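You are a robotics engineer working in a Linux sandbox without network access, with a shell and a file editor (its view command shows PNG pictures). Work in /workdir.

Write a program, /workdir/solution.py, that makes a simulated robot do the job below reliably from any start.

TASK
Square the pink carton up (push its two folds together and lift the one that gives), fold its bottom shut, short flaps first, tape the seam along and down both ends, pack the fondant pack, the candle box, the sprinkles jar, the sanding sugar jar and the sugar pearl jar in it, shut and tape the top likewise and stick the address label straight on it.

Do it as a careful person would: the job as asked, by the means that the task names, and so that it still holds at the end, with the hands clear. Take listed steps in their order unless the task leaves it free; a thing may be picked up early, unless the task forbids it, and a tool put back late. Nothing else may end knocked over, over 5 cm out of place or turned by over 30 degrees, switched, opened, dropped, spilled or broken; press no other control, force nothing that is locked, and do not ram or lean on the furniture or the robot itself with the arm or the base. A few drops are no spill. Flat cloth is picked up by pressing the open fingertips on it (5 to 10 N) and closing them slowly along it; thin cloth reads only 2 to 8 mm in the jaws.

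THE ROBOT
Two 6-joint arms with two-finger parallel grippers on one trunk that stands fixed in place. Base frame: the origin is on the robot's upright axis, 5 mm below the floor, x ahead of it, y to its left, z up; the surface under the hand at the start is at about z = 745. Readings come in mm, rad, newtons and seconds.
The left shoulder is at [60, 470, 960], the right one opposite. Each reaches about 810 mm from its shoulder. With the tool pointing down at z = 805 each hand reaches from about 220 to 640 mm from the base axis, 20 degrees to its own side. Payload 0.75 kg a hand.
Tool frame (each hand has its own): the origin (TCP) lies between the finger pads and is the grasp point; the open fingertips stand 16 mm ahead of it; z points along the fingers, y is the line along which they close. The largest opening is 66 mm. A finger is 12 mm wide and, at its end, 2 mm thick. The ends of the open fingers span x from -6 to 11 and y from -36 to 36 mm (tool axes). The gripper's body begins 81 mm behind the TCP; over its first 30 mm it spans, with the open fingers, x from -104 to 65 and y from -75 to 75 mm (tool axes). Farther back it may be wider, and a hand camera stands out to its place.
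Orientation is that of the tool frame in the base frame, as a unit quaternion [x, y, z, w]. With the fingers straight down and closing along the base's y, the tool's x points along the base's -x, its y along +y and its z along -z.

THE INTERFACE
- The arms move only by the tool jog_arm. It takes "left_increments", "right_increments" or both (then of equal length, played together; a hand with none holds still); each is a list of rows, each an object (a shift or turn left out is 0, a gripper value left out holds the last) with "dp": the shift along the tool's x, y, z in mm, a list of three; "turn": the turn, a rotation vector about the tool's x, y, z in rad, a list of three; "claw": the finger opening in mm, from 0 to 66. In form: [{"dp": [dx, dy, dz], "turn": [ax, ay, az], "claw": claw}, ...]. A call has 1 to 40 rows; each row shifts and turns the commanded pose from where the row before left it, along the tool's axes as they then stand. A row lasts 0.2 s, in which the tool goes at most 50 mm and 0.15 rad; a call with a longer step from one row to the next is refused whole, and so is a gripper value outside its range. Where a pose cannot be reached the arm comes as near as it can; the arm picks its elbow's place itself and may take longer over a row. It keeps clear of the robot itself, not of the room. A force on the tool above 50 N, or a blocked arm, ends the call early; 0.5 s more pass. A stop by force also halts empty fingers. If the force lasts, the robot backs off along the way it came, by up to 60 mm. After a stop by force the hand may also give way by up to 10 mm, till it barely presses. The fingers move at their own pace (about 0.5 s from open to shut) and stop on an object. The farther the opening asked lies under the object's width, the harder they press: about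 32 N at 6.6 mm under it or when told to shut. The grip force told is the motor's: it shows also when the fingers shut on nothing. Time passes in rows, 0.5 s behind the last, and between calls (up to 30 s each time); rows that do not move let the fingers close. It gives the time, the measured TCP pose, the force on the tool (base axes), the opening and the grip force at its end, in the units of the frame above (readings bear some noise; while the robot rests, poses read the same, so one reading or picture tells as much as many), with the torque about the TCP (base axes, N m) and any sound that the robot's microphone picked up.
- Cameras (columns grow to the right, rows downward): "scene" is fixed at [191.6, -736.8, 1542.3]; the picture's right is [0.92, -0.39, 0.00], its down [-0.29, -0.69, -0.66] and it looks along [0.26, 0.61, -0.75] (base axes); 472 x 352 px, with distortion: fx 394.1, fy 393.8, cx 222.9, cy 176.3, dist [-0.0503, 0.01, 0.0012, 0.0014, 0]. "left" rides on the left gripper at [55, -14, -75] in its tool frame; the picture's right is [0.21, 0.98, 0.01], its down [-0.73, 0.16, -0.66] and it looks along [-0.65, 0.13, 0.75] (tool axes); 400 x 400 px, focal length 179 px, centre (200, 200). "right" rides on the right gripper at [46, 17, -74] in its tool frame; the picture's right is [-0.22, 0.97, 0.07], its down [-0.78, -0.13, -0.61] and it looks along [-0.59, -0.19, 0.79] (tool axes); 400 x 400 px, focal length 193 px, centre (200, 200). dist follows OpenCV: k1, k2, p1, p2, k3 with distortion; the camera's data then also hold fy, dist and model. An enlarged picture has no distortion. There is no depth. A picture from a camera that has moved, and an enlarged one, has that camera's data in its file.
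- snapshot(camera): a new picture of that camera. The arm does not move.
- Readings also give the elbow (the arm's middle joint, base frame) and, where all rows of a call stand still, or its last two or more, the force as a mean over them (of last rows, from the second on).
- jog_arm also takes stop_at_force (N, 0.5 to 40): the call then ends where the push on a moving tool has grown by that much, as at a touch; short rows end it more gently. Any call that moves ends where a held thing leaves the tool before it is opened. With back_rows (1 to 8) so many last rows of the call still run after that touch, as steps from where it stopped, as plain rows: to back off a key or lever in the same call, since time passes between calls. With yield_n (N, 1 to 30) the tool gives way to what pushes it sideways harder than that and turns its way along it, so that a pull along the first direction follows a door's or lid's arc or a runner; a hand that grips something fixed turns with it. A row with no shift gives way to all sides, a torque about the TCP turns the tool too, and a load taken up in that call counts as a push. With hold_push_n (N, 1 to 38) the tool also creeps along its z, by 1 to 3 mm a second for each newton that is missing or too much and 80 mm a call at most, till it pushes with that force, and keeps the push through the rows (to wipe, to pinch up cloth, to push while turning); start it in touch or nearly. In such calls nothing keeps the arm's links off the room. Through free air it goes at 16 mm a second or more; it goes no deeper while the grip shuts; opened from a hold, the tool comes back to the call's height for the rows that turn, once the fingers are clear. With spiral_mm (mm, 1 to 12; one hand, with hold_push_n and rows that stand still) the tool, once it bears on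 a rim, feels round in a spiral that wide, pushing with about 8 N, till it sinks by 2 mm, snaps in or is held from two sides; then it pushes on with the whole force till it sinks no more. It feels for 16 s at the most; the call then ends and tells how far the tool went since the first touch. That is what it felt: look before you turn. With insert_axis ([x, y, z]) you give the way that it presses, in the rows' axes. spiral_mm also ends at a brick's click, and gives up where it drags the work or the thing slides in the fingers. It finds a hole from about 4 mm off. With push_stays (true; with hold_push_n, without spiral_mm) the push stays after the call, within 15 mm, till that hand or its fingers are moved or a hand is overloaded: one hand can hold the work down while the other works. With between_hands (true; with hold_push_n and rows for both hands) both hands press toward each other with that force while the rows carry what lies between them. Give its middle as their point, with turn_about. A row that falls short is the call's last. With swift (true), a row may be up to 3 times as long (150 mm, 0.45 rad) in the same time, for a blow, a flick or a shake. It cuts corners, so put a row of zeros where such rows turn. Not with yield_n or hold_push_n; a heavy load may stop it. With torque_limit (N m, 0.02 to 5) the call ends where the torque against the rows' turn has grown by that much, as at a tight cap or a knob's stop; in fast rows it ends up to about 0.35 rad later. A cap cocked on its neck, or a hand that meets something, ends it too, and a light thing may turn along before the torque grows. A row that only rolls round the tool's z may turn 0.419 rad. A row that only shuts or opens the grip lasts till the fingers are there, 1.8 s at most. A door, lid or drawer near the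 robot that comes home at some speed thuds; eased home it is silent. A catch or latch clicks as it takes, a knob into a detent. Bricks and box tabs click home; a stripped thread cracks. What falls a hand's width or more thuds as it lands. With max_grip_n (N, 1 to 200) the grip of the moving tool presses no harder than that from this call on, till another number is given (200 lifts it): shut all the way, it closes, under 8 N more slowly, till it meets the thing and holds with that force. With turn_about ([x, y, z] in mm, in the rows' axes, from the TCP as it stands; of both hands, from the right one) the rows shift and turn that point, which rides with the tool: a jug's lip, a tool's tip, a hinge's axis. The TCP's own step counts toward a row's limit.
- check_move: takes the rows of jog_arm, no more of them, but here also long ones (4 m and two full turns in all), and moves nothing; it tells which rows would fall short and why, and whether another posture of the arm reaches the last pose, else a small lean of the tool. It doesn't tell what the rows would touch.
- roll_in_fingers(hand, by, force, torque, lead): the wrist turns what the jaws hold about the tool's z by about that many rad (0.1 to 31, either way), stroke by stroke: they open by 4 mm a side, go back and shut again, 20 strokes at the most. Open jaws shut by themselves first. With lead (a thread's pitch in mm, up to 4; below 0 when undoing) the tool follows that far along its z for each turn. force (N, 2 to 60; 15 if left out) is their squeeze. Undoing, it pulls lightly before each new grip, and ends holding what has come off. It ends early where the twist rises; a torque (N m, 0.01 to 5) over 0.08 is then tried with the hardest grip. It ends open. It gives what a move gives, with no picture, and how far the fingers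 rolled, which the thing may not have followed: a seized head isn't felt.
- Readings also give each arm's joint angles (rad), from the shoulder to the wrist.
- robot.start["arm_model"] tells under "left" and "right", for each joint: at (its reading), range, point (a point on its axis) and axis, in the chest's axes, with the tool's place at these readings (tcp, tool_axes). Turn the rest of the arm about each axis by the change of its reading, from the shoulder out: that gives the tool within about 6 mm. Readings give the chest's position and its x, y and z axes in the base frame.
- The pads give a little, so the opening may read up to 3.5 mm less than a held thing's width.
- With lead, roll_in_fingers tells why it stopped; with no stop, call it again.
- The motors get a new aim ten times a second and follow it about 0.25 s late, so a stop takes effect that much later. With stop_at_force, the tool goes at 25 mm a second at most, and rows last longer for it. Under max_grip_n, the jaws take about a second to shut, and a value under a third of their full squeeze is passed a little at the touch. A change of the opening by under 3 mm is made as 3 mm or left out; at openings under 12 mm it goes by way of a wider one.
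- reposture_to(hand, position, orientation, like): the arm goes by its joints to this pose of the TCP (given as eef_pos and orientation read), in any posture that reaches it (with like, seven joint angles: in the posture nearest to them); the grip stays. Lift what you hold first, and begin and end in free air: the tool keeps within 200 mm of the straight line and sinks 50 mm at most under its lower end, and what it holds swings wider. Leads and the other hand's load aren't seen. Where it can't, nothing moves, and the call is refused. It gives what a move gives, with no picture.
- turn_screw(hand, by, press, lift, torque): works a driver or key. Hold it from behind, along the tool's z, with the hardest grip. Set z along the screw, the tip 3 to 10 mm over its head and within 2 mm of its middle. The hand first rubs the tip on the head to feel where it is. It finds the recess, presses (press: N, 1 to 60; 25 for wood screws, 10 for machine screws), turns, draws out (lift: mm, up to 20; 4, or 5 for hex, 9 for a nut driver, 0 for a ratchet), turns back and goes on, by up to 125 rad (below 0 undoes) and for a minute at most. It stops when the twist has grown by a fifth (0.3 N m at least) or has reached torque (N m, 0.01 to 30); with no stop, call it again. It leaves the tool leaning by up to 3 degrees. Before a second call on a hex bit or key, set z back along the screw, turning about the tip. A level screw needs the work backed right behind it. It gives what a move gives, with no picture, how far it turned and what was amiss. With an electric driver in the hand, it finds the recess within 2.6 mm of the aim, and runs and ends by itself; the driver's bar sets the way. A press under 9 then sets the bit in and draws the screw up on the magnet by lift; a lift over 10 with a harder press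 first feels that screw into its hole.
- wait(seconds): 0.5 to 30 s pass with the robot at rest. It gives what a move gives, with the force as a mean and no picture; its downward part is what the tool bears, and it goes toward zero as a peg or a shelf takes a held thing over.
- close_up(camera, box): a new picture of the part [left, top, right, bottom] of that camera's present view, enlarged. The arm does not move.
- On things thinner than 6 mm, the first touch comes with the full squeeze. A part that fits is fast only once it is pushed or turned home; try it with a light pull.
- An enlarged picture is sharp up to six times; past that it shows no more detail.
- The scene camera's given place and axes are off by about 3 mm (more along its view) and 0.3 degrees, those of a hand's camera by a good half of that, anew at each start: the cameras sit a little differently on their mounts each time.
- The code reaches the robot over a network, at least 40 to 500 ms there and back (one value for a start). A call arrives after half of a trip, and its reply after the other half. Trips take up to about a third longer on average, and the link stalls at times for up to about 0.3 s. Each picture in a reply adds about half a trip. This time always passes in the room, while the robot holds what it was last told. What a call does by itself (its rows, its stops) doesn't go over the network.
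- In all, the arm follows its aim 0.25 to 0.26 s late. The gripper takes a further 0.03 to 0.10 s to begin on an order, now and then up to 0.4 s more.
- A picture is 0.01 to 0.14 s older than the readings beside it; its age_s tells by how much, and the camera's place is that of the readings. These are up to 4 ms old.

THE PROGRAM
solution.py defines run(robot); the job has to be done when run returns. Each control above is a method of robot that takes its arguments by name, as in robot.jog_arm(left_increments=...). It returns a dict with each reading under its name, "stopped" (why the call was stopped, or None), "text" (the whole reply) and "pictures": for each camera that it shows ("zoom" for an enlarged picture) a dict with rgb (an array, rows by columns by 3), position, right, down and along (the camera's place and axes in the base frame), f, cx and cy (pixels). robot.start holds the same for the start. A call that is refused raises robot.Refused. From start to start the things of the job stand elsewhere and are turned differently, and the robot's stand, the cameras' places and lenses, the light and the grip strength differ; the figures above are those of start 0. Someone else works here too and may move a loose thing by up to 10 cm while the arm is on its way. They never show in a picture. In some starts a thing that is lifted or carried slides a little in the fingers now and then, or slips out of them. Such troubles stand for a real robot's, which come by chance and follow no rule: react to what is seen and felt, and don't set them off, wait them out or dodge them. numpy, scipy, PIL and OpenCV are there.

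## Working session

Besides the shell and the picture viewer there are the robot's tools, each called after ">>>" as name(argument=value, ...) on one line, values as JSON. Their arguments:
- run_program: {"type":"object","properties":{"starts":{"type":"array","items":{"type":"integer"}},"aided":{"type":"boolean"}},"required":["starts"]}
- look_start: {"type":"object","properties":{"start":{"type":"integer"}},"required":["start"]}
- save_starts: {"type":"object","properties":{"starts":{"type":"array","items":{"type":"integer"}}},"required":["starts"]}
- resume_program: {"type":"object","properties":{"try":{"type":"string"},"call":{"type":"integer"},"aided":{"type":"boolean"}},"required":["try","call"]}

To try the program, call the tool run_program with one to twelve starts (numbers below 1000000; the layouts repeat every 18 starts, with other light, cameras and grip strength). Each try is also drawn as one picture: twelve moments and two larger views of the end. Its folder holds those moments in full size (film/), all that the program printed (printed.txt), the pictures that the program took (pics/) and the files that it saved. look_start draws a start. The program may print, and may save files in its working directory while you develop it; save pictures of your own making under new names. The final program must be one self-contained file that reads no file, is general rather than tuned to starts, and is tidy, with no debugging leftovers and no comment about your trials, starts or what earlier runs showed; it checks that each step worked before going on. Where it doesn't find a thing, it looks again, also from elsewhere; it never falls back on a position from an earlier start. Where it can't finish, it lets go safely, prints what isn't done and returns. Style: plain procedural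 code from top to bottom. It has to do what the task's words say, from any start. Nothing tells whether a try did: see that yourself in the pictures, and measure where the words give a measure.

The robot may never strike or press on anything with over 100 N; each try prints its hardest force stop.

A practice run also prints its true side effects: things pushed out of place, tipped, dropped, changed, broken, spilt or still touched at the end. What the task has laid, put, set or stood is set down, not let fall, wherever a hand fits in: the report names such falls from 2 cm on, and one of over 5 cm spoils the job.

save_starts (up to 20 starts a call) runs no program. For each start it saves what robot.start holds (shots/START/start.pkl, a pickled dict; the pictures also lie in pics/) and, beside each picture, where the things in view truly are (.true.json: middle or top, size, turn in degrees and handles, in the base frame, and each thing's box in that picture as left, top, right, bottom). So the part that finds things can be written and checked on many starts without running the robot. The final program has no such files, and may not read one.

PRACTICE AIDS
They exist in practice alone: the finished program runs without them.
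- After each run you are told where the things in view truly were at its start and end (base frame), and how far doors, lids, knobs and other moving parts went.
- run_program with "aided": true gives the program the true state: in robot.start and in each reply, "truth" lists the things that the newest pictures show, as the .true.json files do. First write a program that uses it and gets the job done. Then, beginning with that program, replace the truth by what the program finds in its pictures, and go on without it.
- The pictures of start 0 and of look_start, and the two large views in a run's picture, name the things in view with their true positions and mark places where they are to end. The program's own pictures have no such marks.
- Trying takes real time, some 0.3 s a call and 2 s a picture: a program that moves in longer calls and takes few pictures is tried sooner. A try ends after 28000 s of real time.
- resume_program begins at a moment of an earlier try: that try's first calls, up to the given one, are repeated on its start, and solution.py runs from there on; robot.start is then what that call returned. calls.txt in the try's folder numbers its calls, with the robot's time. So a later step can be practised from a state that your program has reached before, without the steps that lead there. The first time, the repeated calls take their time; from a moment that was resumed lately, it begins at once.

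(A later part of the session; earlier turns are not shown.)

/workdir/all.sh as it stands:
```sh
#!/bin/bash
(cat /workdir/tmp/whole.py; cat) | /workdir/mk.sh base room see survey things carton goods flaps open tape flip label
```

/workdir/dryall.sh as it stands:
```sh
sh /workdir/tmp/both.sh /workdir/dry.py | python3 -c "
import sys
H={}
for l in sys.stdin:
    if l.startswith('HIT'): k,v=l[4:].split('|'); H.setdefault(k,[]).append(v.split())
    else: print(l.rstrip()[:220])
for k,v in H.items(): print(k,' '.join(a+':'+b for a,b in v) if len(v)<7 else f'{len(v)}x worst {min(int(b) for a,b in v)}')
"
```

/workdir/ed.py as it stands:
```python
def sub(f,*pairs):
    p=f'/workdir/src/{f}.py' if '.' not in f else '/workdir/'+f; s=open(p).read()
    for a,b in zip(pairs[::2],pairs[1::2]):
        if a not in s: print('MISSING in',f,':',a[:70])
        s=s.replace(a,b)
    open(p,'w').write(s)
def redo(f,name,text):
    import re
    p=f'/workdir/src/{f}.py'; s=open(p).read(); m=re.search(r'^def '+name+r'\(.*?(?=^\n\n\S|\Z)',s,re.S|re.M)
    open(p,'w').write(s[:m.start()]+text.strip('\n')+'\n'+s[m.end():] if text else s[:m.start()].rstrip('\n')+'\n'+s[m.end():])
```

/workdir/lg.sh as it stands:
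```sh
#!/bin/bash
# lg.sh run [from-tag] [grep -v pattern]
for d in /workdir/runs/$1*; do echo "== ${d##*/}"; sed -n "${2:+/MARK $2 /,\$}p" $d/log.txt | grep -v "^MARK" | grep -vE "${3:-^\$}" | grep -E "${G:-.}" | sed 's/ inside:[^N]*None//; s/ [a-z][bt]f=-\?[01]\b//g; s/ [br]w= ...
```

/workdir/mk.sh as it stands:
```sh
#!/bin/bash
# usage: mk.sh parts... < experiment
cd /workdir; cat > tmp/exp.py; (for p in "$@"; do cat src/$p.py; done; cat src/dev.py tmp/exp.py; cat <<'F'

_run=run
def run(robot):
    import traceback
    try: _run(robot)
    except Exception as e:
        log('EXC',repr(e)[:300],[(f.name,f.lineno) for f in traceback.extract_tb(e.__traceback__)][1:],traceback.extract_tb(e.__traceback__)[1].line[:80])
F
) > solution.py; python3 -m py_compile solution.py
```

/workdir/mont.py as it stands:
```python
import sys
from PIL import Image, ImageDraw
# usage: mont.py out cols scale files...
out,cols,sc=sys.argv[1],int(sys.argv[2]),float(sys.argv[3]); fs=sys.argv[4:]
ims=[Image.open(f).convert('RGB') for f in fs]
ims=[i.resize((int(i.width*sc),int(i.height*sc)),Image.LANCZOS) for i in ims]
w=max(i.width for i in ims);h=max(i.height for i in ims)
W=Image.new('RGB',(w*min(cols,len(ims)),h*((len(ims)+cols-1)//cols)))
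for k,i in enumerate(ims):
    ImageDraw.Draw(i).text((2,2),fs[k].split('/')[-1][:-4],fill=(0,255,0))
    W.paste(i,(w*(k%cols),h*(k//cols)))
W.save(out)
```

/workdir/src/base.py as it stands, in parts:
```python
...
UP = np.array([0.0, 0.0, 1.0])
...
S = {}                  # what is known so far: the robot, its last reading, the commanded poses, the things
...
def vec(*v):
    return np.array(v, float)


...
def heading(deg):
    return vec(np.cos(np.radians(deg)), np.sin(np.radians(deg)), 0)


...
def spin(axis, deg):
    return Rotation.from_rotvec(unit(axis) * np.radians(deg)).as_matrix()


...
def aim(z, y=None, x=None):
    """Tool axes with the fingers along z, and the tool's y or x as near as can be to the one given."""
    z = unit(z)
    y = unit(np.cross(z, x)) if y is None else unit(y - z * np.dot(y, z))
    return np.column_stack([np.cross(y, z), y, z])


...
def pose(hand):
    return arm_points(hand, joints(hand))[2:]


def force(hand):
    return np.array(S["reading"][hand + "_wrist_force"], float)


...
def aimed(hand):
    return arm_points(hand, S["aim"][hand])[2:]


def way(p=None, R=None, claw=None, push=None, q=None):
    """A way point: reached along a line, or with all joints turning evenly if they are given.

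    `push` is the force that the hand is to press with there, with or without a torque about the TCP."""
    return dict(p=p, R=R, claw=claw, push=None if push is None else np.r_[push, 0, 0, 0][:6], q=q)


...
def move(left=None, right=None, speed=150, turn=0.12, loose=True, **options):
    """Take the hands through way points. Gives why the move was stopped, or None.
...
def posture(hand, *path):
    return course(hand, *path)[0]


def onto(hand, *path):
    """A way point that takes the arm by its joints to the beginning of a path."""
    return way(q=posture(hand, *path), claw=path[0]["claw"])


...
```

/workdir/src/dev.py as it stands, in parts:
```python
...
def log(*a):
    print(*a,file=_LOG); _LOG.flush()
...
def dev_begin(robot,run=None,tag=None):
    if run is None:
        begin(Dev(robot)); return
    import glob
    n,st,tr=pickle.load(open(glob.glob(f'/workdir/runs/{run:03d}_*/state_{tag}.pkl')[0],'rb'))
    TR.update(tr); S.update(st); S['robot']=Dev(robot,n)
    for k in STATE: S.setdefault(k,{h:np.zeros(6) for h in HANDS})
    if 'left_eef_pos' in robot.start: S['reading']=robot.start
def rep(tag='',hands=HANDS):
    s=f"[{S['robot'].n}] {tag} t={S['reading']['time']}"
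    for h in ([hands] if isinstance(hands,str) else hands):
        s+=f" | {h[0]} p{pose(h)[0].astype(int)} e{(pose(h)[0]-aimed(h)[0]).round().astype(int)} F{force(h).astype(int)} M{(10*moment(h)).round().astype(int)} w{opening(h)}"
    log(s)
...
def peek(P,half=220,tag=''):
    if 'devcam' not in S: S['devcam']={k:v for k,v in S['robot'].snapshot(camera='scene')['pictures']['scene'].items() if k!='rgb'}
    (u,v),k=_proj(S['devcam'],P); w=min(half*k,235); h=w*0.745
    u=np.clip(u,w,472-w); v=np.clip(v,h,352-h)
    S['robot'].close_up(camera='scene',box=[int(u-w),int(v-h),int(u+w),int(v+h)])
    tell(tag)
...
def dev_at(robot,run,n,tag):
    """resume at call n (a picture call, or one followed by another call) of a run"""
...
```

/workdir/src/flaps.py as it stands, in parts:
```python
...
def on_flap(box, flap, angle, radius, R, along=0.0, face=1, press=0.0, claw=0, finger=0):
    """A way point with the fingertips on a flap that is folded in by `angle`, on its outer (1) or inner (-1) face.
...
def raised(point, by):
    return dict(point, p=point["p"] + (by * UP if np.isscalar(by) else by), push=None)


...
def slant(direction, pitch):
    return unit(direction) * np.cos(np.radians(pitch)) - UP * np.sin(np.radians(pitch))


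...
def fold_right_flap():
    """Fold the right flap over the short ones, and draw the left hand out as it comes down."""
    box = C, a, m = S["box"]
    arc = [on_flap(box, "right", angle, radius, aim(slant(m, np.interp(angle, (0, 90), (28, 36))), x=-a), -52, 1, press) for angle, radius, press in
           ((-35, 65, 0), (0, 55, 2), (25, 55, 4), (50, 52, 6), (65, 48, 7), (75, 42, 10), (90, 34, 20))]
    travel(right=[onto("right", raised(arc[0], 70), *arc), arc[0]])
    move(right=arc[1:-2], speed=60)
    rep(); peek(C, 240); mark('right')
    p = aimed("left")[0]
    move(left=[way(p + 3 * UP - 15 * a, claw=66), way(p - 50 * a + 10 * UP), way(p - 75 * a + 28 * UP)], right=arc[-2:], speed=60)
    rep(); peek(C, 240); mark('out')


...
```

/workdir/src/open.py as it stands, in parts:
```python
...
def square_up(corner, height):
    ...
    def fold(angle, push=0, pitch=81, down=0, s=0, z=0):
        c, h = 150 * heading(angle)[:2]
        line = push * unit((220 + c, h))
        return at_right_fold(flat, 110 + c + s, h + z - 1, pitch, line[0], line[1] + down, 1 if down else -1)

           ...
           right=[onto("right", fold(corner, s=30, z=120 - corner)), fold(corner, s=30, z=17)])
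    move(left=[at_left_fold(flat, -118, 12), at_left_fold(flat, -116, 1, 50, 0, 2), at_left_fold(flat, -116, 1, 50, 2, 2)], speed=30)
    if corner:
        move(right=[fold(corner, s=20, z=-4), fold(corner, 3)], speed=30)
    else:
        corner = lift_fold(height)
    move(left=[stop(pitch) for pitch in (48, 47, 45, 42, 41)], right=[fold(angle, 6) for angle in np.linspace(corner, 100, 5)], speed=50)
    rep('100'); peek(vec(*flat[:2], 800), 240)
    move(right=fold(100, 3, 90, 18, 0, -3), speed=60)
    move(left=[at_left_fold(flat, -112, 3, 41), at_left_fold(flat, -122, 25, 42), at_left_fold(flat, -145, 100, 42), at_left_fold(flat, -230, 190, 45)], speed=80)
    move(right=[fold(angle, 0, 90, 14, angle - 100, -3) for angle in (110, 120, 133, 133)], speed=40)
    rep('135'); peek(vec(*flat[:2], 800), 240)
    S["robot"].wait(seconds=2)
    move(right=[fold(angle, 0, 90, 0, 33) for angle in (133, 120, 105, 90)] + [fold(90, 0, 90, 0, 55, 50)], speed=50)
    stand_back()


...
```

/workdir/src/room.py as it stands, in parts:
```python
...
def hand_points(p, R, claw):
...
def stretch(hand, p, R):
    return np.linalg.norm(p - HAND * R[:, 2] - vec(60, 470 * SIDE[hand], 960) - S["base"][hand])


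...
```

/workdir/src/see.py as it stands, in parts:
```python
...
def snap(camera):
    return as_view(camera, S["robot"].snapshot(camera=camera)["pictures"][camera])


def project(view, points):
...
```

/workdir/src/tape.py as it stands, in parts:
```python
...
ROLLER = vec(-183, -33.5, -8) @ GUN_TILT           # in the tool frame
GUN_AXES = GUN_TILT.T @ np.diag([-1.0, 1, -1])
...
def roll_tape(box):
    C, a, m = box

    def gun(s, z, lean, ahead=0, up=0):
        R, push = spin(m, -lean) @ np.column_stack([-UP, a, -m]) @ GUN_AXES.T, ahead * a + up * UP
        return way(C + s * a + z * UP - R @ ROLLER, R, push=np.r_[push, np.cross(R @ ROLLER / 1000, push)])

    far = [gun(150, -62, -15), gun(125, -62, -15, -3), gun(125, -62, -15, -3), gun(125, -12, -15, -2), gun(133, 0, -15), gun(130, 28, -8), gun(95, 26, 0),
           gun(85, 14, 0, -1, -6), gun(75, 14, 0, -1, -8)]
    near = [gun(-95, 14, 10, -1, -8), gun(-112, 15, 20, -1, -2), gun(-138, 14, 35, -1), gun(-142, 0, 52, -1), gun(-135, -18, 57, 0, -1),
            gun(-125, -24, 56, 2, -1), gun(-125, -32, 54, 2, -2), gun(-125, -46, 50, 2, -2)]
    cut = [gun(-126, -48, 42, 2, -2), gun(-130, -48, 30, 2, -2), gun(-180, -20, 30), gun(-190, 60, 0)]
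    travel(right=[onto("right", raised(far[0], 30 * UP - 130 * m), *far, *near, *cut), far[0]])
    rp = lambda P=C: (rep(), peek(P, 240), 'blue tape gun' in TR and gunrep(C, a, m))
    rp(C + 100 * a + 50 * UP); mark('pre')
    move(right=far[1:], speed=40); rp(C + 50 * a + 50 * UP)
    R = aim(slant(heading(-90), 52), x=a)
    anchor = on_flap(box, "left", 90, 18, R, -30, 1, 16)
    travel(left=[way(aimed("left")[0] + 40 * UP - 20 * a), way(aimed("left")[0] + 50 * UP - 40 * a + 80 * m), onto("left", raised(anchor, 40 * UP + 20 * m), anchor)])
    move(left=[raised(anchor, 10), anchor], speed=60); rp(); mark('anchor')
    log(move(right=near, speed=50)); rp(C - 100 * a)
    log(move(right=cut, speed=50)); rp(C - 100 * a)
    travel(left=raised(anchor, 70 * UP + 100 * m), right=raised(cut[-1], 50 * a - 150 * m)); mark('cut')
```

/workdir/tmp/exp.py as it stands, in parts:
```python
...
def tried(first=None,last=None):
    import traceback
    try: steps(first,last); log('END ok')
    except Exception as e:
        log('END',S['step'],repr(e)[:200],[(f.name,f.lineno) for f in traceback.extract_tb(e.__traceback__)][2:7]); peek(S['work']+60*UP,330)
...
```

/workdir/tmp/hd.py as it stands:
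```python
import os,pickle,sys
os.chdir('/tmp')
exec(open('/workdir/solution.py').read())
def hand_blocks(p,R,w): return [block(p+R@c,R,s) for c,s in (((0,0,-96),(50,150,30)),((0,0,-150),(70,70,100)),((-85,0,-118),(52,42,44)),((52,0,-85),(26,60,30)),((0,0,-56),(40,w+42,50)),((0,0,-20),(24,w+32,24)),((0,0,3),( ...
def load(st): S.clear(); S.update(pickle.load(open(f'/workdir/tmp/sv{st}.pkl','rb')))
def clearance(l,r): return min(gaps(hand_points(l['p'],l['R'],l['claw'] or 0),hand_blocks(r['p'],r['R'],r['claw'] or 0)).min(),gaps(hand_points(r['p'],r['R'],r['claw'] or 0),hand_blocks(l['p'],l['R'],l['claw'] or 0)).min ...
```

View /workdir/tmp/a.png

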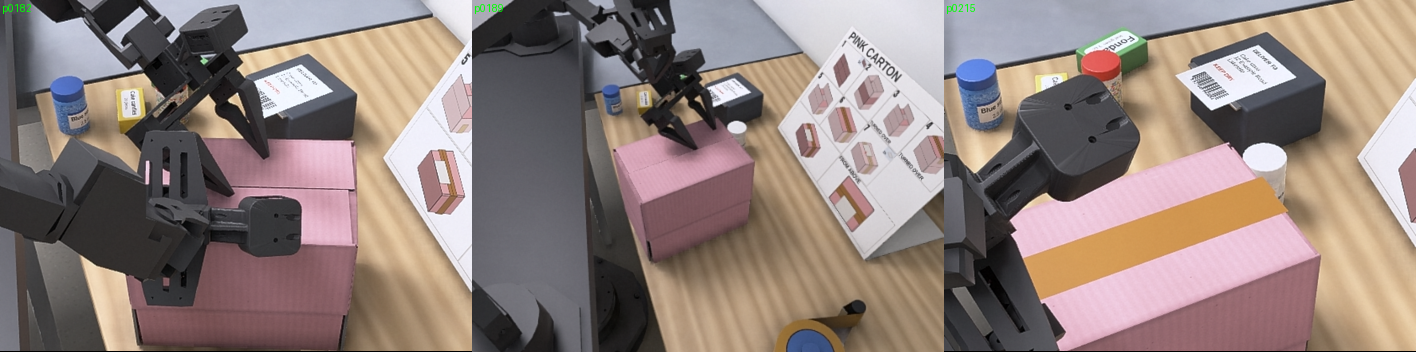

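```bash
cd /workdir && ./all.sh <<'E'
def run(robot):
    dev_at(robot,87,182,'out'); C,a,m=S['box']; p=aimed('right')[0]
    for w in (way(), way(p+10*UP-5*m), way(p+40*UP-20*m), way(p+60*UP-90*m), way(p+80*UP-160*m)):
        move(right=w,speed=200); rep(); peek(C,240)
E
```

```text
(no output)
```

>>> resume_program(try="087_start3", call=182, aided=true)

```text
start 3: the program ran to its end; ended at 319 s after 10 calls; force stops 0; side effects: order carton back bottom is still touched; picture: runs/088_start3/film.png
truly, at the start (base frame, mm): pink carton middle [387.0, -174.0, 737.0], turned -60.0 degrees; fondant pack middle [299.0, 43.0, 752.0], turned 70.0 degrees; pink carton inside top [348.0, -196.0, 814.0], turned -60.0 degrees; candle box middle [336.0, 198.0, 748.0], turned -94.0 degrees; sprinkles jar middle [394.0, 181.0, 772.0], turned 176.0 degrees; sanding sugar jar middle [403.0, 18.0, 772.0], turned 20.0 degrees; sugar pearl jar middle [532.0, -29.0, 772.0], turned 3.0 degrees; address label middle [538.0, 110.0, 811.0], turned -71.0 degrees; pink carton left bottom flap middle [296.0, -186.0, 744.0], turned to 0.0 degrees (shut 90.0, open 0.0); pink carton left wall middle [369.0, -143.0, 744.0], turned to 2.0 degrees (shut 90.0, open 0.0); pink carton front bottom flap middle [310.0, -218.0, 737.0], turned to 0.0 degrees (shut 90.0, open 0.0); label feeder middle [562.0, 119.0, 773.0], turned -71.0 degrees; pink carton left top flap middle [443.0, -101.0, 744.0], turned to 0.0 degrees (shut 90.0, open 0.0); pink carton front top flap middle [464.0, -129.0, 737.0], turned to 0.0 degrees (shut 90.0, open 0.0); pink carton back bottom flap middle [385.0, -348.0, 747.0], turned to 0.0 degrees (shut 90.0, open 0.0); pink carton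 back wall middle [462.0, -304.0, 747.0], turned to 178.0 degrees (shut 90.0, open 0.0)
truly, at the end (base frame, mm): pink carton middle [353.0, -325.0, 862.0], turned 11.0 degrees; fondant pack middle [420.0, 269.0, 752.0], turned -149.0 degrees; candle box middle [336.0, 198.0, 748.0], turned -94.0 degrees; sprinkles jar middle [394.0, 181.0, 772.0], turned 176.0 degrees; sanding sugar jar middle [251.0, 195.0, 772.0], turned 51.0 degrees; sugar pearl jar middle [532.0, -29.0, 772.0], turned 3.0 degrees; address label middle [538.0, 110.0, 811.0], turned -71.0 degrees; pink carton right bottom flap middle [410.0, -236.0, 909.0], turned to 90.1 degrees (shut 90.0, open 0.0); pink carton right wall middle [447.0, -228.0, 862.0], turned to 90.4 degrees (shut 90.0, open 0.0); pink carton back bottom flap middle [330.0, -212.0, 913.0], turned to 90.3 degrees (shut 90.0, open 0.0); pink carton front bottom flap middle [347.0, -295.0, 936.0], turned to 53.0 degrees (shut 90.0, open 0.0); pink carton back wall middle [322.0, -175.0, 862.0], turned to 89.6 degrees (shut 90.0, open 0.0); pink carton left bottom flap middle [265.0, -264.0, 909.0], turned to 90.0 degrees (shut 90.0, open 0.0); pink carton right top flap middle [447.0, -229.0, 777.0], turned to 0.2 degrees (shut 90.0, open 0.0); pink carton back top flap middle [323.0, -177.0, 773.0], turned to 4.1 degrees (shut 90.0, open 0.0); pink carton left wall middle [228.0, -271.0, 862.0], turned to 90.4 degrees (shut 90.0, open 0.0)
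truly, parts that move: pink carton left bottom flap turns from 90 (shut) to 0 (open) degrees: 0 at the start, -1.2 to 104.9 on the way, 90 at the end; pink carton left wall turns from 90 (shut) to 0 (open) degrees: 2 at the start, 2 to 90.9 on the way, 90.4 at the end; pink carton front bottom flap turns from 90 (shut) to 0 (open) degrees: 0 at the start, -5.1 to 90.4 on the way, 53 at the end; pink carton left top flap turns from 90 (shut) to 0 (open) degrees: 0 at the start, -0.1 to 0 on the way, -0.1 at the end; pink carton front top flap turns from 90 (shut) to 0 (open) degrees: 0 at the start, 0 to 7 on the way, 7 at the end; pink carton back bottom flap turns from 90 (shut) to 0 (open) degrees: 0 at the start, -1.5 to 90.4 on the way, 90.3 at the end; pink carton back wall turns from 90 (shut) to 0 (open) degrees: 178 at the start, 89.1 to 178 on the way, 89.6 at the end; pink carton right bottom flap turns from 90 (shut) to 0 (open) degrees: -0 at the start, -0 to 155.2 on the way, 90.1 at the end
```

```bash
cd /workdir && ./lg.sh 088 "" seen; R=runs/088_start3; python3 mont.py tmp/a.png 3 1 $R/p0184.png $R/p0188.png $R/p0192.png
```

```text
== 088_start3
[183] | l p[418 -166 930] e[1 -2 4] F[5 -8 17] w66.0 | r p[349 -206 924] e[0 3 0] F[1 3 0] w0.0
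[184] TRUE bbf=90 fbf=90 lbf=90 rbf=90 lw=87 carton:[395 -255 862] y-15 t90
[185] | l p[418 -166 931] e[1 -2 5] F[3 -7 17] w66.0 | r p[345 -215 925] e[-2 -1 -9] F[12 8 -16] w0.0
[186] TRUE bbf=89 fbf=90 lbf=90 rbf=90 lw=87 carton:[391 -264 862] y-15 t90
[187] | l p[411 -173 944] e[-6 -9 19] F[-2 2 20] w66.0 | r p[336 -227 948] e[-8 1 -16] F[4 7 -29] w0.0
[188] TRUE bbf=86 fbf=90 lbf=90 rbf=90 lw=87 carton:[378 -277 883] y-13 t94
 [189] heard: thud
[189] | l p[403 -175 930] e[-15 -11 4] F[1 -3 15] w66.0 | r p[322 -296 982] e[-4 -1 -2] F[2 0 -3] w0.0
[190] TRUE bbf=90 fbf=53 lbf=90 rbf=90 lw=90 carton:[353 -325 862] y11 t90
[191] | l p[419 -166 929] e[1 -3 4] F[1 -2 16] w66.0 | r p[309 -364 1009] e[2 -1 5] F[1 1 -4] w0.0
[192] TRUE bbf=90 fbf=53 lbf=90 rbf=90 btf=4 carton:[353 -325 862] y11 t90
```

View /workdir/tmp/a.png

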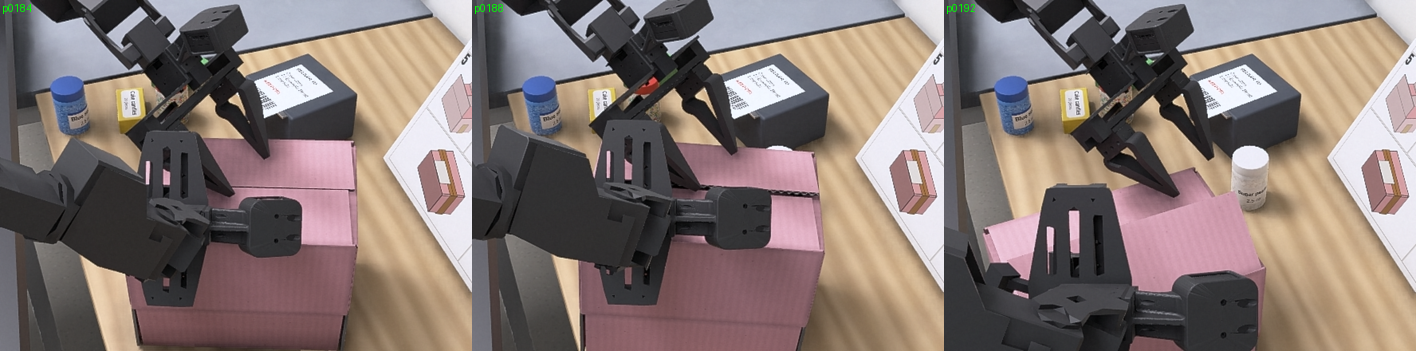

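```bash
cd /workdir && cat >> src/dev.py <<'E'
def zoom(cam,P,half=40):
    v=snap(cam); u,w=project(v,P); k=half*v['f']/((P-v['eye'])@v['axes'][:,2]); k=max(k,20); u,w=np.clip([u,w],k,399-k)
    S['robot'].close_up(camera=cam,box=[int(u-k),int(w-k),int(u+k),int(w+k)]); log('zoom',S['robot'].n)
E
./all.sh <<'E'
def run(robot):
    dev_at(robot,87,182,'out'); C,a,m=S['box']; p,R=aimed('right')
    tip=lambda: pose('right')[0]+16*pose('right')[1][:,2]
    zoom('right',tip()); zoom('left',tip())
    move(right=[way(),way(p+25*UP)],speed=200); rep(); zoom('right',tip()); zoom('left',tip())
E
```

```text
(no output)
```

>>> resume_program(try="087_start3", call=182, aided=true)

```text
start 3: the program ran to its end; ended at 316 s after 9 calls; force stops 0; side effects: order carton back bottom is still touched; order carton front bottom is still touched; picture: runs/089_start3/film.png
truly, at the start (base frame, mm): pink carton middle [387.0, -174.0, 737.0], turned -60.0 degrees; fondant pack middle [299.0, 43.0, 752.0], turned 70.0 degrees; pink carton inside top [348.0, -196.0, 814.0], turned -60.0 degrees; candle box middle [336.0, 198.0, 748.0], turned -94.0 degrees; sprinkles jar middle [394.0, 181.0, 772.0], turned 176.0 degrees; sanding sugar jar middle [403.0, 18.0, 772.0], turned 20.0 degrees; sugar pearl jar middle [532.0, -29.0, 772.0], turned 3.0 degrees; address label middle [538.0, 110.0, 811.0], turned -71.0 degrees; pink carton left bottom flap middle [296.0, -186.0, 744.0], turned to 0.0 degrees (shut 90.0, open 0.0); pink carton left wall middle [369.0, -143.0, 744.0], turned to 2.0 degrees (shut 90.0, open 0.0); pink carton front bottom flap middle [310.0, -218.0, 737.0], turned to 0.0 degrees (shut 90.0, open 0.0); label feeder middle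 [562.0, 119.0, 773.0], turned -71.0 degrees; pink carton left top flap middle [443.0, -101.0, 744.0], turned to 0.0 degrees (shut 90.0, open 0.0); pink carton front top flap middle [464.0, -129.0, 737.0], turned to 0.0 degrees (shut 90.0, open 0.0); pink carton back bottom flap middle [385.0, -348.0, 747.0], turned to 0.0 degrees (shut 90.0, open 0.0); pink carton back wall middle [462.0, -304.0, 747.0], turned to 178.0 degrees (shut 90.0, open 0.0)
truly, at the end (base frame, mm): pink carton middle [392.0, -262.0, 867.0], turned -15.0 degrees; fondant pack middle [420.0, 269.0, 752.0], turned -149.0 degrees; pink carton inside top [413.0, -188.0, 911.0], turned -15.0 degrees; candle box middle [336.0, 198.0, 748.0], turned -94.0 degrees; sprinkles jar middle [394.0, 181.0, 772.0], turned 176.0 degrees; sanding sugar jar middle [251.0, 195.0, 772.0], turned 51.0 degrees; address label middle [538.0, 110.0, 811.0], turned -71.0 degrees; pink carton back bottom flap middle [429.0, -152.0, 919.0], turned to 84.5 degrees (shut 90.0, open 0.0); pink carton left bottom flap middle [344.0, -171.0, 915.0], turned to 89.7 degrees (shut 90.0, open 0.0); pink carton front bottom flap middle [403.0, -225.0, 918.0], turned to 88.7 degrees (shut 90.0, open 0.0); pink carton right bottom flap middle [487.0, -206.0, 911.0], turned to 89.9 degrees (shut 90.0, open 0.0); pink carton back wall middle [438.0, -116.0, 865.0], turned to 92.6 degrees (shut 90.0, open 0.0); pink carton left wall middle [307.0, -160.0, 868.0], turned to 87.4 degrees (shut 90.0, open 0.0); pink carton right wall middle [523.0, -218.0, 863.0], turned to 87.4 degrees (shut 90.0, open 0.0); pink carton left top flap middle [304.0, -161.0, 784.0], turned to -0.1 degrees (shut 90.0, open 0.0); pink carton front top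 flap middle [389.0, -263.0, 779.0], turned to 0.5 degrees (shut 90.0, open 0.0)
truly, parts that move: pink carton left bottom flap turns from 90 (shut) to 0 (open) degrees: 0 at the start, 0 to 90.1 on the way, 89.7 at the end; pink carton left wall turns from 90 (shut) to 0 (open) degrees: 2 at the start, 2 to 87.4 on the way, 87.4 at the end; pink carton front bottom flap turns from 90 (shut) to 0 (open) degrees: 0 at the start, 0 to 90.4 on the way, 88.7 at the end; pink carton left top flap turns from 90 (shut) to 0 (open) degrees: 0 at the start, -0.1 to 0 on the way, -0.1 at the end; pink carton front top flap turns from 90 (shut) to 0 (open) degrees: 0 at the start, 0 to 7.8 on the way, 0.5 at the end; pink carton back bottom flap turns from 90 (shut) to 0 (open) degrees: 0 at the start, 0 to 90.3 on the way, 84.5 at the end; pink carton back wall turns from 90 (shut) to 0 (open) degrees: 178 at the start, 92.6 to 178 on the way, 92.6 at the end; pink carton right bottom flap turns from 90 (shut) to 0 (open) degrees: 90.5 at the start, 89.9 to 90.5 on the way, 89.9 at the end
```

```bash
cd /workdir && ./lg.sh 089 "" seen; R=runs/089_start3; python3 mont.py tmp/a.png 4 1 $R/p0184.png $R/p0186.png $R/p0189.png $R/p0191.png
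```

```text
== 089_start3
zoom 184
zoom 186
[187] | l p[419 -167 936] e[1 -3 10] F[0 -2 19] w66.0 | r p[347 -212 932] e[-2 -3 -17] F[4 2 -26] w0.0
zoom 189
zoom 191
```

View /workdir/tmp/a.png

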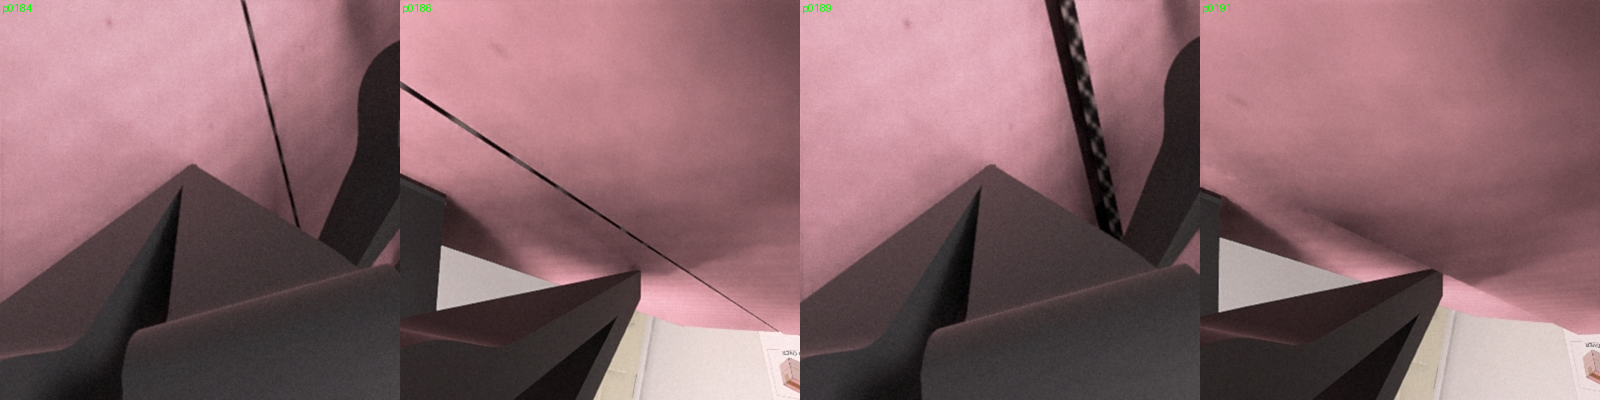

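```bash
cd /workdir && ./all.sh <<'E'
def run(robot):
    dev_at(robot,87,182,'out'); C,a,m=S['box']; p,R=aimed('right')
    move(right=[way(),way(claw=14),way(),way(),way()]); rep()
    move(right=[way(p+25*UP)],speed=200); rep()
    if force('right')[2]<-12:
        move(right=[way(p-25*R[:,2])],speed=200); rep()
    else:
      for claw,pitch,x,press in ((8,36,-a,20),(0,36,-a,12),(0,36,-a,20),(0,52,-a,20),(20,36,UP,25),(0,36,UP,20)):
        w=on_flap(S['box'],'right',90,34,aim(slant(m,pitch),x=x),-52,1,press,claw,0)
        move(right=[raised(w,20),raised(w,0),w],speed=60); rep(f'{claw} {pitch} {press}','right')
        move(right=raised(w,15),speed=60); rep('  up','right')
        if force('right')[2]<-12: move(right=[raised(w,0),way(claw=30),way(),way(),way(w['p']+20*UP)]); rep('  free','right')
E
```

```text
(no output)
```

>>> resume_program(try="087_start3", call=182, aided=true)

```text
start 3: the program ran to its end; ended at 317 s after 3 calls; force stops 0; side effects: order carton back bottom is still touched; order carton front bottom is still touched; picture: runs/090_start3/film.png
truly, at the start (base frame, mm): pink carton middle [387.0, -174.0, 737.0], turned -60.0 degrees; fondant pack middle [299.0, 43.0, 752.0], turned 70.0 degrees; pink carton inside top [348.0, -196.0, 814.0], turned -60.0 degrees; candle box middle [336.0, 198.0, 748.0], turned -94.0 degrees; sprinkles jar middle [394.0, 181.0, 772.0], turned 176.0 degrees; sanding sugar jar middle [403.0, 18.0, 772.0], turned 20.0 degrees; sugar pearl jar middle [532.0, -29.0, 772.0], turned 3.0 degrees; address label middle [538.0, 110.0, 811.0], turned -71.0 degrees; pink carton left bottom flap middle [296.0, -186.0, 744.0], turned to 0.0 degrees (shut 90.0, open 0.0); pink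 carton left wall middle [369.0, -143.0, 744.0], turned to 2.0 degrees (shut 90.0, open 0.0); pink carton front bottom flap middle [310.0, -218.0, 737.0], turned to 0.0 degrees (shut 90.0, open 0.0); label feeder middle [562.0, 119.0, 773.0], turned -71.0 degrees; pink carton left top flap middle [443.0, -101.0, 744.0], turned to 0.0 degrees (shut 90.0, open 0.0); pink carton front top flap middle [464.0, -129.0, 737.0], turned to 0.0 degrees (shut 90.0, open 0.0); pink carton back bottom flap middle [385.0, -348.0, 747.0], turned to 0.0 degrees (shut 90.0, open 0.0); pink carton back wall middle [462.0, -304.0, 747.0], turned to 178.0 degrees (shut 90.0, open 0.0)
truly, at the end (base frame, mm): pink carton middle [382.0, -274.0, 863.0], turned -14.0 degrees; fondant pack middle [420.0, 269.0, 752.0], turned -149.0 degrees; pink carton inside top [401.0, -199.0, 907.0], turned -14.0 degrees; candle box middle [336.0, 198.0, 748.0], turned -94.0 degrees; sprinkles jar middle [394.0, 181.0, 772.0], turned 176.0 degrees; sanding sugar jar middle [251.0, 195.0, 772.0], turned 51.0 degrees; sugar pearl jar middle [532.0, -29.0, 772.0], turned 3.0 degrees; address label middle [538.0, 110.0, 811.0], turned -71.0 degrees; pink carton back bottom flap middle [416.0, -162.0, 918.0], turned to 81.8 degrees (shut 90.0, open 0.0); pink carton left bottom flap middle [332.0, -184.0, 910.0], turned to 89.6 degrees (shut 90.0, open 0.0); pink carton front bottom flap middle [392.0, -236.0, 916.0], turned to 87.1 degrees (shut 90.0, open 0.0); pink carton right bottom flap middle [476.0, -215.0, 909.0], turned to 90.0 degrees (shut 90.0, open 0.0); pink carton back wall middle [425.0, -126.0, 862.0], turned to 92.6 degrees (shut 90.0, open 0.0); pink carton left wall middle [295.0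, -173.0, 863.0], turned to 87.4 degrees (shut 90.0, open 0.0); pink carton right wall middle [512.0, -226.0, 863.0], turned to 87.4 degrees (shut 90.0, open 0.0); pink carton left top flap middle [295.0, -174.0, 778.0], turned to -0.1 degrees (shut 90.0, open 0.0)
truly, parts that move: pink carton left bottom flap turns from 90 (shut) to 0 (open) degrees: 0 at the start, 0 to 90.1 on the way, 89.6 at the end; pink carton left wall turns from 90 (shut) to 0 (open) degrees: 2 at the start, 2 to 87.4 on the way, 87.4 at the end; pink carton front bottom flap turns from 90 (shut) to 0 (open) degrees: 0 at the start, 0 to 90.4 on the way, 87.1 at the end; pink carton left top flap turns from 90 (shut) to 0 (open) degrees: 0 at the start, -0.1 to 0 on the way, -0.1 at the end; pink carton front top flap turns from 90 (shut) to 0 (open) degrees: 0 at the start, 0 to 9.4 on the way, 0.3 at the end; pink carton back bottom flap turns from 90 (shut) to 0 (open) degrees: 0 at the start, 0 to 90.3 on the way, 81.8 at the end; pink carton back wall turns from 90 (shut) to 0 (open) degrees: 178 at the start, 92.6 to 178 on the way, 92.6 at the end; pink carton right bottom flap turns from 90 (shut) to 0 (open) degrees: 90.5 at the start, 90 to 90.5 on the way, 90 at the end
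```

```bash
cd /workdir && ./lg.sh 090 "" seen
```

```text
== 090_start3
[183] | l p[418 -166 930] e[1 -2 4] F[3 -7 18] w66.0 | r p[349 -204 930] e[1 5 6] F[0 2 7] w13.1
[184] | l p[418 -166 934] e[1 -3 8] F[2 -3 18] w66.0 | r p[345 -210 936] e[-4 -2 -13] F[4 3 -25] w15.7
[185] | l p[411 -172 934] e[-7 -8 9] F[1 -8 17] w66.0 | r p[336 -220 934] e[-7 8 -4] F[11 13 -13] w14.4
```

```bash
cd /workdir && ./all.sh <<'E'
def run(robot):
    dev_at(robot,87,189,'bhold'); S['box']=C,a,m=vec(372,-205,S['table']+175.5),heading(15),heading(105)
    for press in (12,16,20,24,28,32,36):
      for claw,pitch,x in ((0,36,-a),(0,55,-a),(0,85,-a)):
        w=on_flap(S['box'],'right',90,34,aim(slant(m,pitch),x=x),-52 if pitch<60 else 85,1,press,claw,0)
        if pitch>60 and press!=20 : continue
        if pitch>60: continue
        move(right=onto('right',raised(w,30*UP-30*m))); move(right=[raised(w,10),raised(w,0),w],speed=60); f=force('right')[2]; z=pose('right')[0][2]-w['p'][2]
        move(right=raised(w,15),speed=60); log(press,pitch,f,round(z,1),'up',force('right')[2])
        if force('right')[2]<-12: return
E
```

```text
(no output)
```

>>> resume_program(try="087_start3", call=189, aided=true)

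```text
start 3: the program ran to its end; ended at 335 s after 9 calls; force stops 0; side effects: order carton back bottom is still touched; order carton front bottom is still touched; picture: runs/091_start3/film.png
truly, at the start (base frame, mm): pink carton middle [387.0, -174.0, 737.0], turned -60.0 degrees; fondant pack middle [299.0, 43.0, 752.0], turned 70.0 degrees; pink carton inside top [348.0, -196.0, 814.0], turned -60.0 degrees; candle box middle [336.0, 198.0, 748.0], turned -94.0 degrees; sprinkles jar middle [394.0, 181.0, 772.0], turned 176.0 degrees; sanding sugar jar middle [403.0, 18.0, 772.0], turned 20.0 degrees; sugar pearl jar middle [532.0, -29.0, 772.0], turned 3.0 degrees; address label middle [538.0, 110.0, 811.0], turned -71.0 degrees; pink carton left bottom flap middle [296.0, -186.0, 744.0], turned to 0.0 degrees (shut 90.0, open 0.0); pink carton left wall middle [369.0, -143.0, 744.0], turned to 2.0 degrees (shut 90.0, open 0.0); pink carton front bottom flap middle [310.0, -218.0, 737.0], turned to 0.0 degrees (shut 90.0, open 0.0); label feeder middle [562.0, 119.0, 773.0], turned -71.0 degrees; pink carton left top flap middle [443.0, -101.0, 744.0], turned to 0.0 degrees (shut 90.0, open 0.0); pink carton front top flap middle [464.0, -129.0, 737.0], turned to 0.0 degrees (shut 90.0, open 0.0); pink carton back bottom flap middle [385.0, -348.0, 747.0], turned to 0.0 degrees (shut 90.0, open 0.0); pink carton back wall middle [462.0, -304.0, 747.0], turned to 178.0 degrees (shut 90.0, open 0.0)
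truly, at the end (base frame, mm): pink carton middle [391.0, -280.0, 868.0], turned 15.0 degrees; fondant pack middle [420.0, 269.0, 752.0], turned -149.0 degrees; pink carton inside top [371.0, -204.0, 908.0], turned 15.0 degrees; candle box middle [336.0, 198.0, 748.0], turned -94.0 degrees; sprinkles jar middle [394.0, 181.0, 772.0], turned 176.0 degrees; sanding sugar jar middle [251.0, 195.0, 772.0], turned 51.0 degrees; sugar pearl jar middle [532.0, -29.0, 772.0], turned 3.0 degrees; address label middle [538.0, 110.0, 811.0], turned -71.0 degrees; pink carton right bottom flap middle [443.0, -184.0, 910.0], turned to 90.1 degrees (shut 90.0, open 0.0); pink carton back bottom flap middle [363.0, -165.0, 912.0], turned to 90.3 degrees (shut 90.0, open 0.0); pink carton front bottom flap middle [381.0, -241.0, 916.0], turned to 90.0 degrees (shut 90.0, open 0.0); pink carton left bottom flap middle [301.0, -223.0, 910.0], turned to 90.0 degrees (shut 90.0, open 0.0); pink carton back wall middle [354.0, -131.0, 859.0], turned to 91.0 degrees (shut 90.0, open 0.0); pink carton left wall middle [265.0, -235.0, 864.0], turned to 89.0 degrees (shut 90.0, open 0.0); pink carton front top flap middle [393.0, -285.0, 779.0], turned to 0.5 degrees (shut 90.0, open 0.0); pink carton left top flap middle [266.0, -239.0, 779.0], turned to -0.0 degrees (shut 90.0, open 0.0)
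truly, parts that move: pink carton left bottom flap turns from 90 (shut) to 0 (open) degrees: 0 at the start, 0 to 90.1 on the way, 90 at the end; pink carton left wall turns from 90 (shut) to 0 (open) degrees: 2 at the start, 2 to 89 on the way, 89 at the end; pink carton front bottom flap turns from 90 (shut) to 0 (open) degrees: 0 at the start, 0 to 90.4 on the way, 90 at the end; pink carton left top flap turns from 90 (shut) to 0 (open) degrees: 0 at the start, -0.1 to 0 on the way, -0 at the end; pink carton front top flap turns from 90 (shut) to 0 (open) degrees: 0 at the start, 0 to 7.8 on the way, 0.5 at the end; pink carton back bottom flap turns from 90 (shut) to 0 (open) degrees: 0 at the start, 0 to 90.3 on the way, 90.3 at the end; pink carton back wall turns from 90 (shut) to 0 (open) degrees: 178 at the start, 91 to 178 on the way, 91 at the end; pink carton right bottom flap turns from 90 (shut) to 0 (open) degrees: 90.5 at the start, 90.1 to 90.5 on the way, 90.1 at the end
```

```bash
cd /workdir && ./lg.sh 091 "" seen
```

```text
== 091_start3
12 36 27.9 -0.2 up -5.8
12 55 27.1 -0.1 up -5.3
16 36 31.1 -0.6 up -17.5
```

```bash
cd /workdir && python3 - <<'E'
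from ed import *
sub('flaps','(0, 90), (28, 36))), x=-a), -52, 1, press) for','(0, 90), (30, 42))), x=UP), -62, 1, press, 24) for','(75, 42, 10), (90, 34, 20))','(75, 44, 9), (90, 36, 14))')
sub('tape','R = aim(slant(heading(-90), 52), x=a)','R = aim(slant(-m, 52), x=UP)','anchor = on_flap(box, "left", 90, 18, R, -30, 1, 16)','anchor = on_flap(box, "left", 90, 18, R, -30, 1, 16, 24)')
sub('open','fold(100, 3, 90, 18, 0, -3)','fold(100, 3, 90, 16, 0, -3)')
E
cat > tmp/t1.py <<'E'
exec(open('/workdir/tmp/hd.py').read())
for st in (3,11,15):
 load(st)
 for H in (175,103):
  box=C,a,m=S['work']+H*UP,heading(-15),heading(75)
  for x in (UP,-UP):
    w=on_flap(box,'left',90,18,aim(slant(-m,52),x=x),-30)
    try: print(C.round(),x[2],posture('left',w).round(2),round(stretch('left',w['p'],w['R'])))
    except Failed as e: print(e)
E
python3 -W ignore tmp/t1.py;  ./all.sh <<'E'
def run(robot): dev_begin(robot); tried()
E
sh dryall.sh
```

```text
[ 415. -165.  912.] 1.0 [0.9 0.9 0.7 0.6 1.2 2.1] 590
[ 415. -165.  912.] -1.0 [ 0.9  0.9  0.7  0.6  1.2 -1.1] 590
[ 415. -165.  840.] 1.0 [0.9 1.  0.8 0.6 1.  1.9] 579
[ 415. -165.  840.] -1.0 [ 0.9  1.   0.8  0.6  1.  -1.2] 579
[ 415. -165.  911.] 1.0 [0.9 1.  0.6 0.6 1.2 2.1] 595
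[ 415. -165.  911.] -1.0 [ 0.9  1.   0.6  0.6  1.2 -1.1] 595
[ 415. -165.  839.] 1.0 [0.9 1.  0.7 0.6 1.1 1.9] 585
[ 415. -165.  839.] -1.0 [ 0.9  1.   0.7  0.6  1.1 -1.2] 585
[ 419. -165.  908.] 1.0 [0.8 1.  0.5 0.6 1.2 2.1] 598
[ 419. -165.  908.] -1.0 [ 0.8  1.   0.5  0.6  1.2 -1.1] 598
[ 419. -165.  836.] 1.0 [0.8 1.1 0.7 0.6 1.1 1.9] 588
[ 419. -165.  836.] -1.0 [ 0.8  1.1  0.7  0.6  1.1 -1.2] 588
9 EXC Failed('the left arm does not reach [420. -91. 941.]') [('<lambda>', 1708), ('taping', 1704), ('roll_tape', 1473), ('move', 262)]
pack:pick l label  1:-8
ttape:roll_tape r leaflet  1:-7 10:-8
ttape:roll_tape r platform  9x worst -7
label:take_label l platform  1:-1
flip:turn_over r handle  2:-12
pack:pick l red jar  3:-7
pack:pick l white jar  7:-7
btape:roll_tape r leaflet  10:-8
pack:pick r carton  11:-2
tshut:fold_right_flap l platform  14:0
pack:put l label  16:-33
pack:pick l platform  17:-2
```

```bash
cd /workdir && python3 - <<'E'
from ed import *
sub('tape','R = aim(slant(-m, 52), x=UP)','R = aim(slant(heading(-90), 42), x=-UP)')
E
./all.sh <<'E'
def run(robot): dev_begin(robot); tried()
E
V='pack:putl label' python3 -W ignore dry.py 16 | grep -v HIT | cut -c1-150 | tail -22; V='ttape:roll_taper platform' python3 -W ignore dry.py 3 | grep "^ttape"; V='roll_taper leaflet' python3 -W ignore dry.py 10 | grep "^.tape" | head -20
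```

```text
    shift candle box left 33 [517.8 293.3 768.2]
pack:put l label 0 [145. 253.  91.] [-155. -215.  300.]
pack:put l label -7 [144. 273.  84.] [-155. -215.  300.]
pack:put l label -13 [142. 291.  78.] [-155. -215.  300.]
pack:put l label -27 [139. 309.  72.] [-155. -215.  300.]
pack:put l label -30 [136. 325.  68.] [-155. -215.  300.]
pack:put l label -32 [132. 340.  65.] [-155. -215.  300.]
pack:put l label -33 [127. 353.  63.] [-155. -215.  300.]
pack:put l label -32 [122. 366.  62.] [-155. -215.  300.]
pack:put l label -30 [117. 377.  62.] [-155. -215.  300.]
pack:put l label -24 [113. 387.  64.] [-155. -215.  300.]
pack:put l label -17 [109. 396.  66.] [-155. -215.  300.]
pack:put l label -9 [105. 405.  69.] [-155. -215.  300.]
pack:put l label -1 [102. 413.  74.] [-155. -215.  300.]
    shift candle box left 32 [615.6 293.3 768.2]
    shift candle box left 63 [297.4  52.9 768.2]
    shift red jar left 63 [293.5  38.4 808.7]
    shift blue jar left 62 [293.5  38.4 807.4]
    shift white jar left 60 [293.5  38.4 805.4]
    swing 151.41319492749295 [ 50.   0. -15.]
    label 0.0 20.0
    label 0.0 10
ttape:roll_tape r platform 0 [-14.  76. 117.] [-238.   72.  203.]
ttape:roll_tape r platform -3 [-14.  76. 117.] [-233.   71.  200.]
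btape:roll_tape r leaflet -8 [  4.   5. 189.] [ 207. -115.  297.]
btape:roll_tape r leaflet -7 [  4.   5. 189.] [216. -83. 289.]
btape:roll_tape r leaflet -8 [  4.   5. 189.] [224. -52. 282.]
btape:roll_tape r leaflet -7 [  4.   5. 189.] [218. -50. 282.]
btape:roll_tape r leaflet -8 [  4.   5. 189.] [212. -48. 282.]
btape:roll_tape r leaflet -6 [  4.   5. 189.] [206. -47. 282.]
btape:roll_tape r leaflet -8 [  4.   5. 189.] [200. -45. 282.]
btape:roll_tape r leaflet -8 [  4.   5. 189.] [200. -45. 282.]
btape:roll_tape r leaflet -7 [  4.   5. 189.] [200. -45. 289.]
btape:roll_tape r leaflet -6 [  4.   5. 189.] [200. -45. 296.]
btape:roll_tape r leaflet -8 [  4.   5. 189.] [200. -45. 303.]
btape:roll_tape r leaflet -7 [  4.   5. 189.] [200. -45. 310.]
btape:roll_tape r leaflet -6 [  4.   5. 189.] [200. -45. 317.]
btape:roll_tape r leaflet -3 [  4.   5. 189.] [200. -45. 324.]
btape:roll_tape r leaflet -1 [  4.   5. 189.] [204. -46. 338.]
btape:roll_tape r leaflet -1 [  4.   5. 189.] [208. -47. 344.]
ttape:roll_tape r leaflet -5 [  4.   5. 117.] [ 179. -190.  244.]
ttape:roll_tape r leaflet -7 [  4.   5. 117.] [ 190. -177.  239.]
ttape:roll_tape r leaflet -8 [  4.   5. 117.] [ 199. -146.  232.]
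ttape:roll_tape r leaflet -6 [  4.   5. 117.] [ 207. -115.  224.]
```

```bash
cd /workdir && cat > tmp/t1.py <<'E'
exec(open('/workdir/tmp/hd.py').read())
GUN=np.array([vec(132,27,z)+54*heading(t) for t in range(0,360,20) for z in(-28,28)]+[vec(-60,0,0),vec(232,-33.5,0)])-(232,-33.5,0)
for st in range(18):
  load(st); L=S['things']['leaflet']; out=[]
  for H,dx,yaw,lean in ((175,0,-15,-15),(103,0,-15,-15),(175,0,-15,-5),(103,0,-15,-5),(103,0,-25,-15)):
    C,a,m=S['work']+vec(dx,0,H),heading(yaw),heading(yaw+90)
    R=spin(m,-lean)@np.column_stack([-UP,a,-m])@GUN_AXES.T; p=C+140*a-62*UP-R@ROLLER
    o=[]
    for pts in (hand_points(p,R,20),p+(ROLLER+GUN@GUN_AXES.T)@R.T):
        loc=(pts-L['centre'])@L['axes']; k=(np.abs(loc[:,1])<215)&(loc[:,2]<155); o.append(int(-loc[k,0].max()) if k.any() else 999)
    out.append(o)
  print(st,round(S['edge']),S['work'][0].round(),S['seen']['leaflet'][:3].round(),out)
E
python3 -W ignore tmp/t1.py
```

```text
0 264 415.0 [ 740. -269.   -1.] [[143, 112], [112, 80], [170, 132], [139, 100], [135, 90]]
1 224 415.0 [ 662. -172.   -2.] [[69, 39], [38, 8], [96, 59], [65, 27], [60, 16]]
2 220 415.0 [ 703. -155.  -11.] [[88, 69], [56, 37], [113, 89], [82, 57], [72, 40]]
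3 232 415.0 [ 696. -187.    4.] [[111, 72], [80, 41], [137, 92], [106, 60], [106, 54]]
4 212 415.0 [ 693. -181.    3.] [[108, 70], [77, 39], [135, 90], [103, 58], [103, 52]]
5 252 415.0 [ 719. -347.   -1.] [[126, 93], [95, 62], [153, 113], [121, 82], [118, 72]]
6 252 415.0 [704. -74.   8.] [[141, 96], [109, 64], [166, 115], [135, 83], [156, 81]]
7 220 415.0 [ 696. -252.   -2.] [[103, 72], [71, 41], [130, 92], [98, 61], [94, 50]]
8 248 415.0 [ 719. -357.    4.] [[121, 82], [90, 50], [147, 101], [116, 69], [116, 64]]
9 284 431.0 [ 769. -156.   -5.] [[145, 118], [114, 86], [172, 138], [141, 107], [134, 94]]
10 168 415.0 [ 583. -191.    9.] [[19, -26], [-12, -57], [44, -7], [13, -39], [16, -40]]
11 236 415.0 [ 699. -269.   -6.] [[105, 80], [73, 48], [132, 100], [100, 68], [93, 54]]
12 256 415.0 [ 740. -175.    3.] [[149, 112], [118, 80], [176, 131], [144, 100], [143, 93]]
13 280 427.0 [ 766. -254.    8.] [[161, 117], [129, 85], [187, 136], [155, 104], [158, 102]]
14 260 415.0 [ 763. -196.   10.] [[180, 132], [148, 101], [205, 151], [174, 119], [178, 119]]
15 272 419.0 [ 745. -324.   -2.] [[146, 115], [114, 84], [173, 135], [141, 104], [136, 93]]
16 260 415.0 [ 761. -237.   -1.] [[163, 130], [131, 99], [190, 150], [158, 119], [155, 109]]
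17 224 415.0 [ 796. -418.    1.] [[194, 159], [162, 128], [220, 179], [189, 148], [186, 139]]
```

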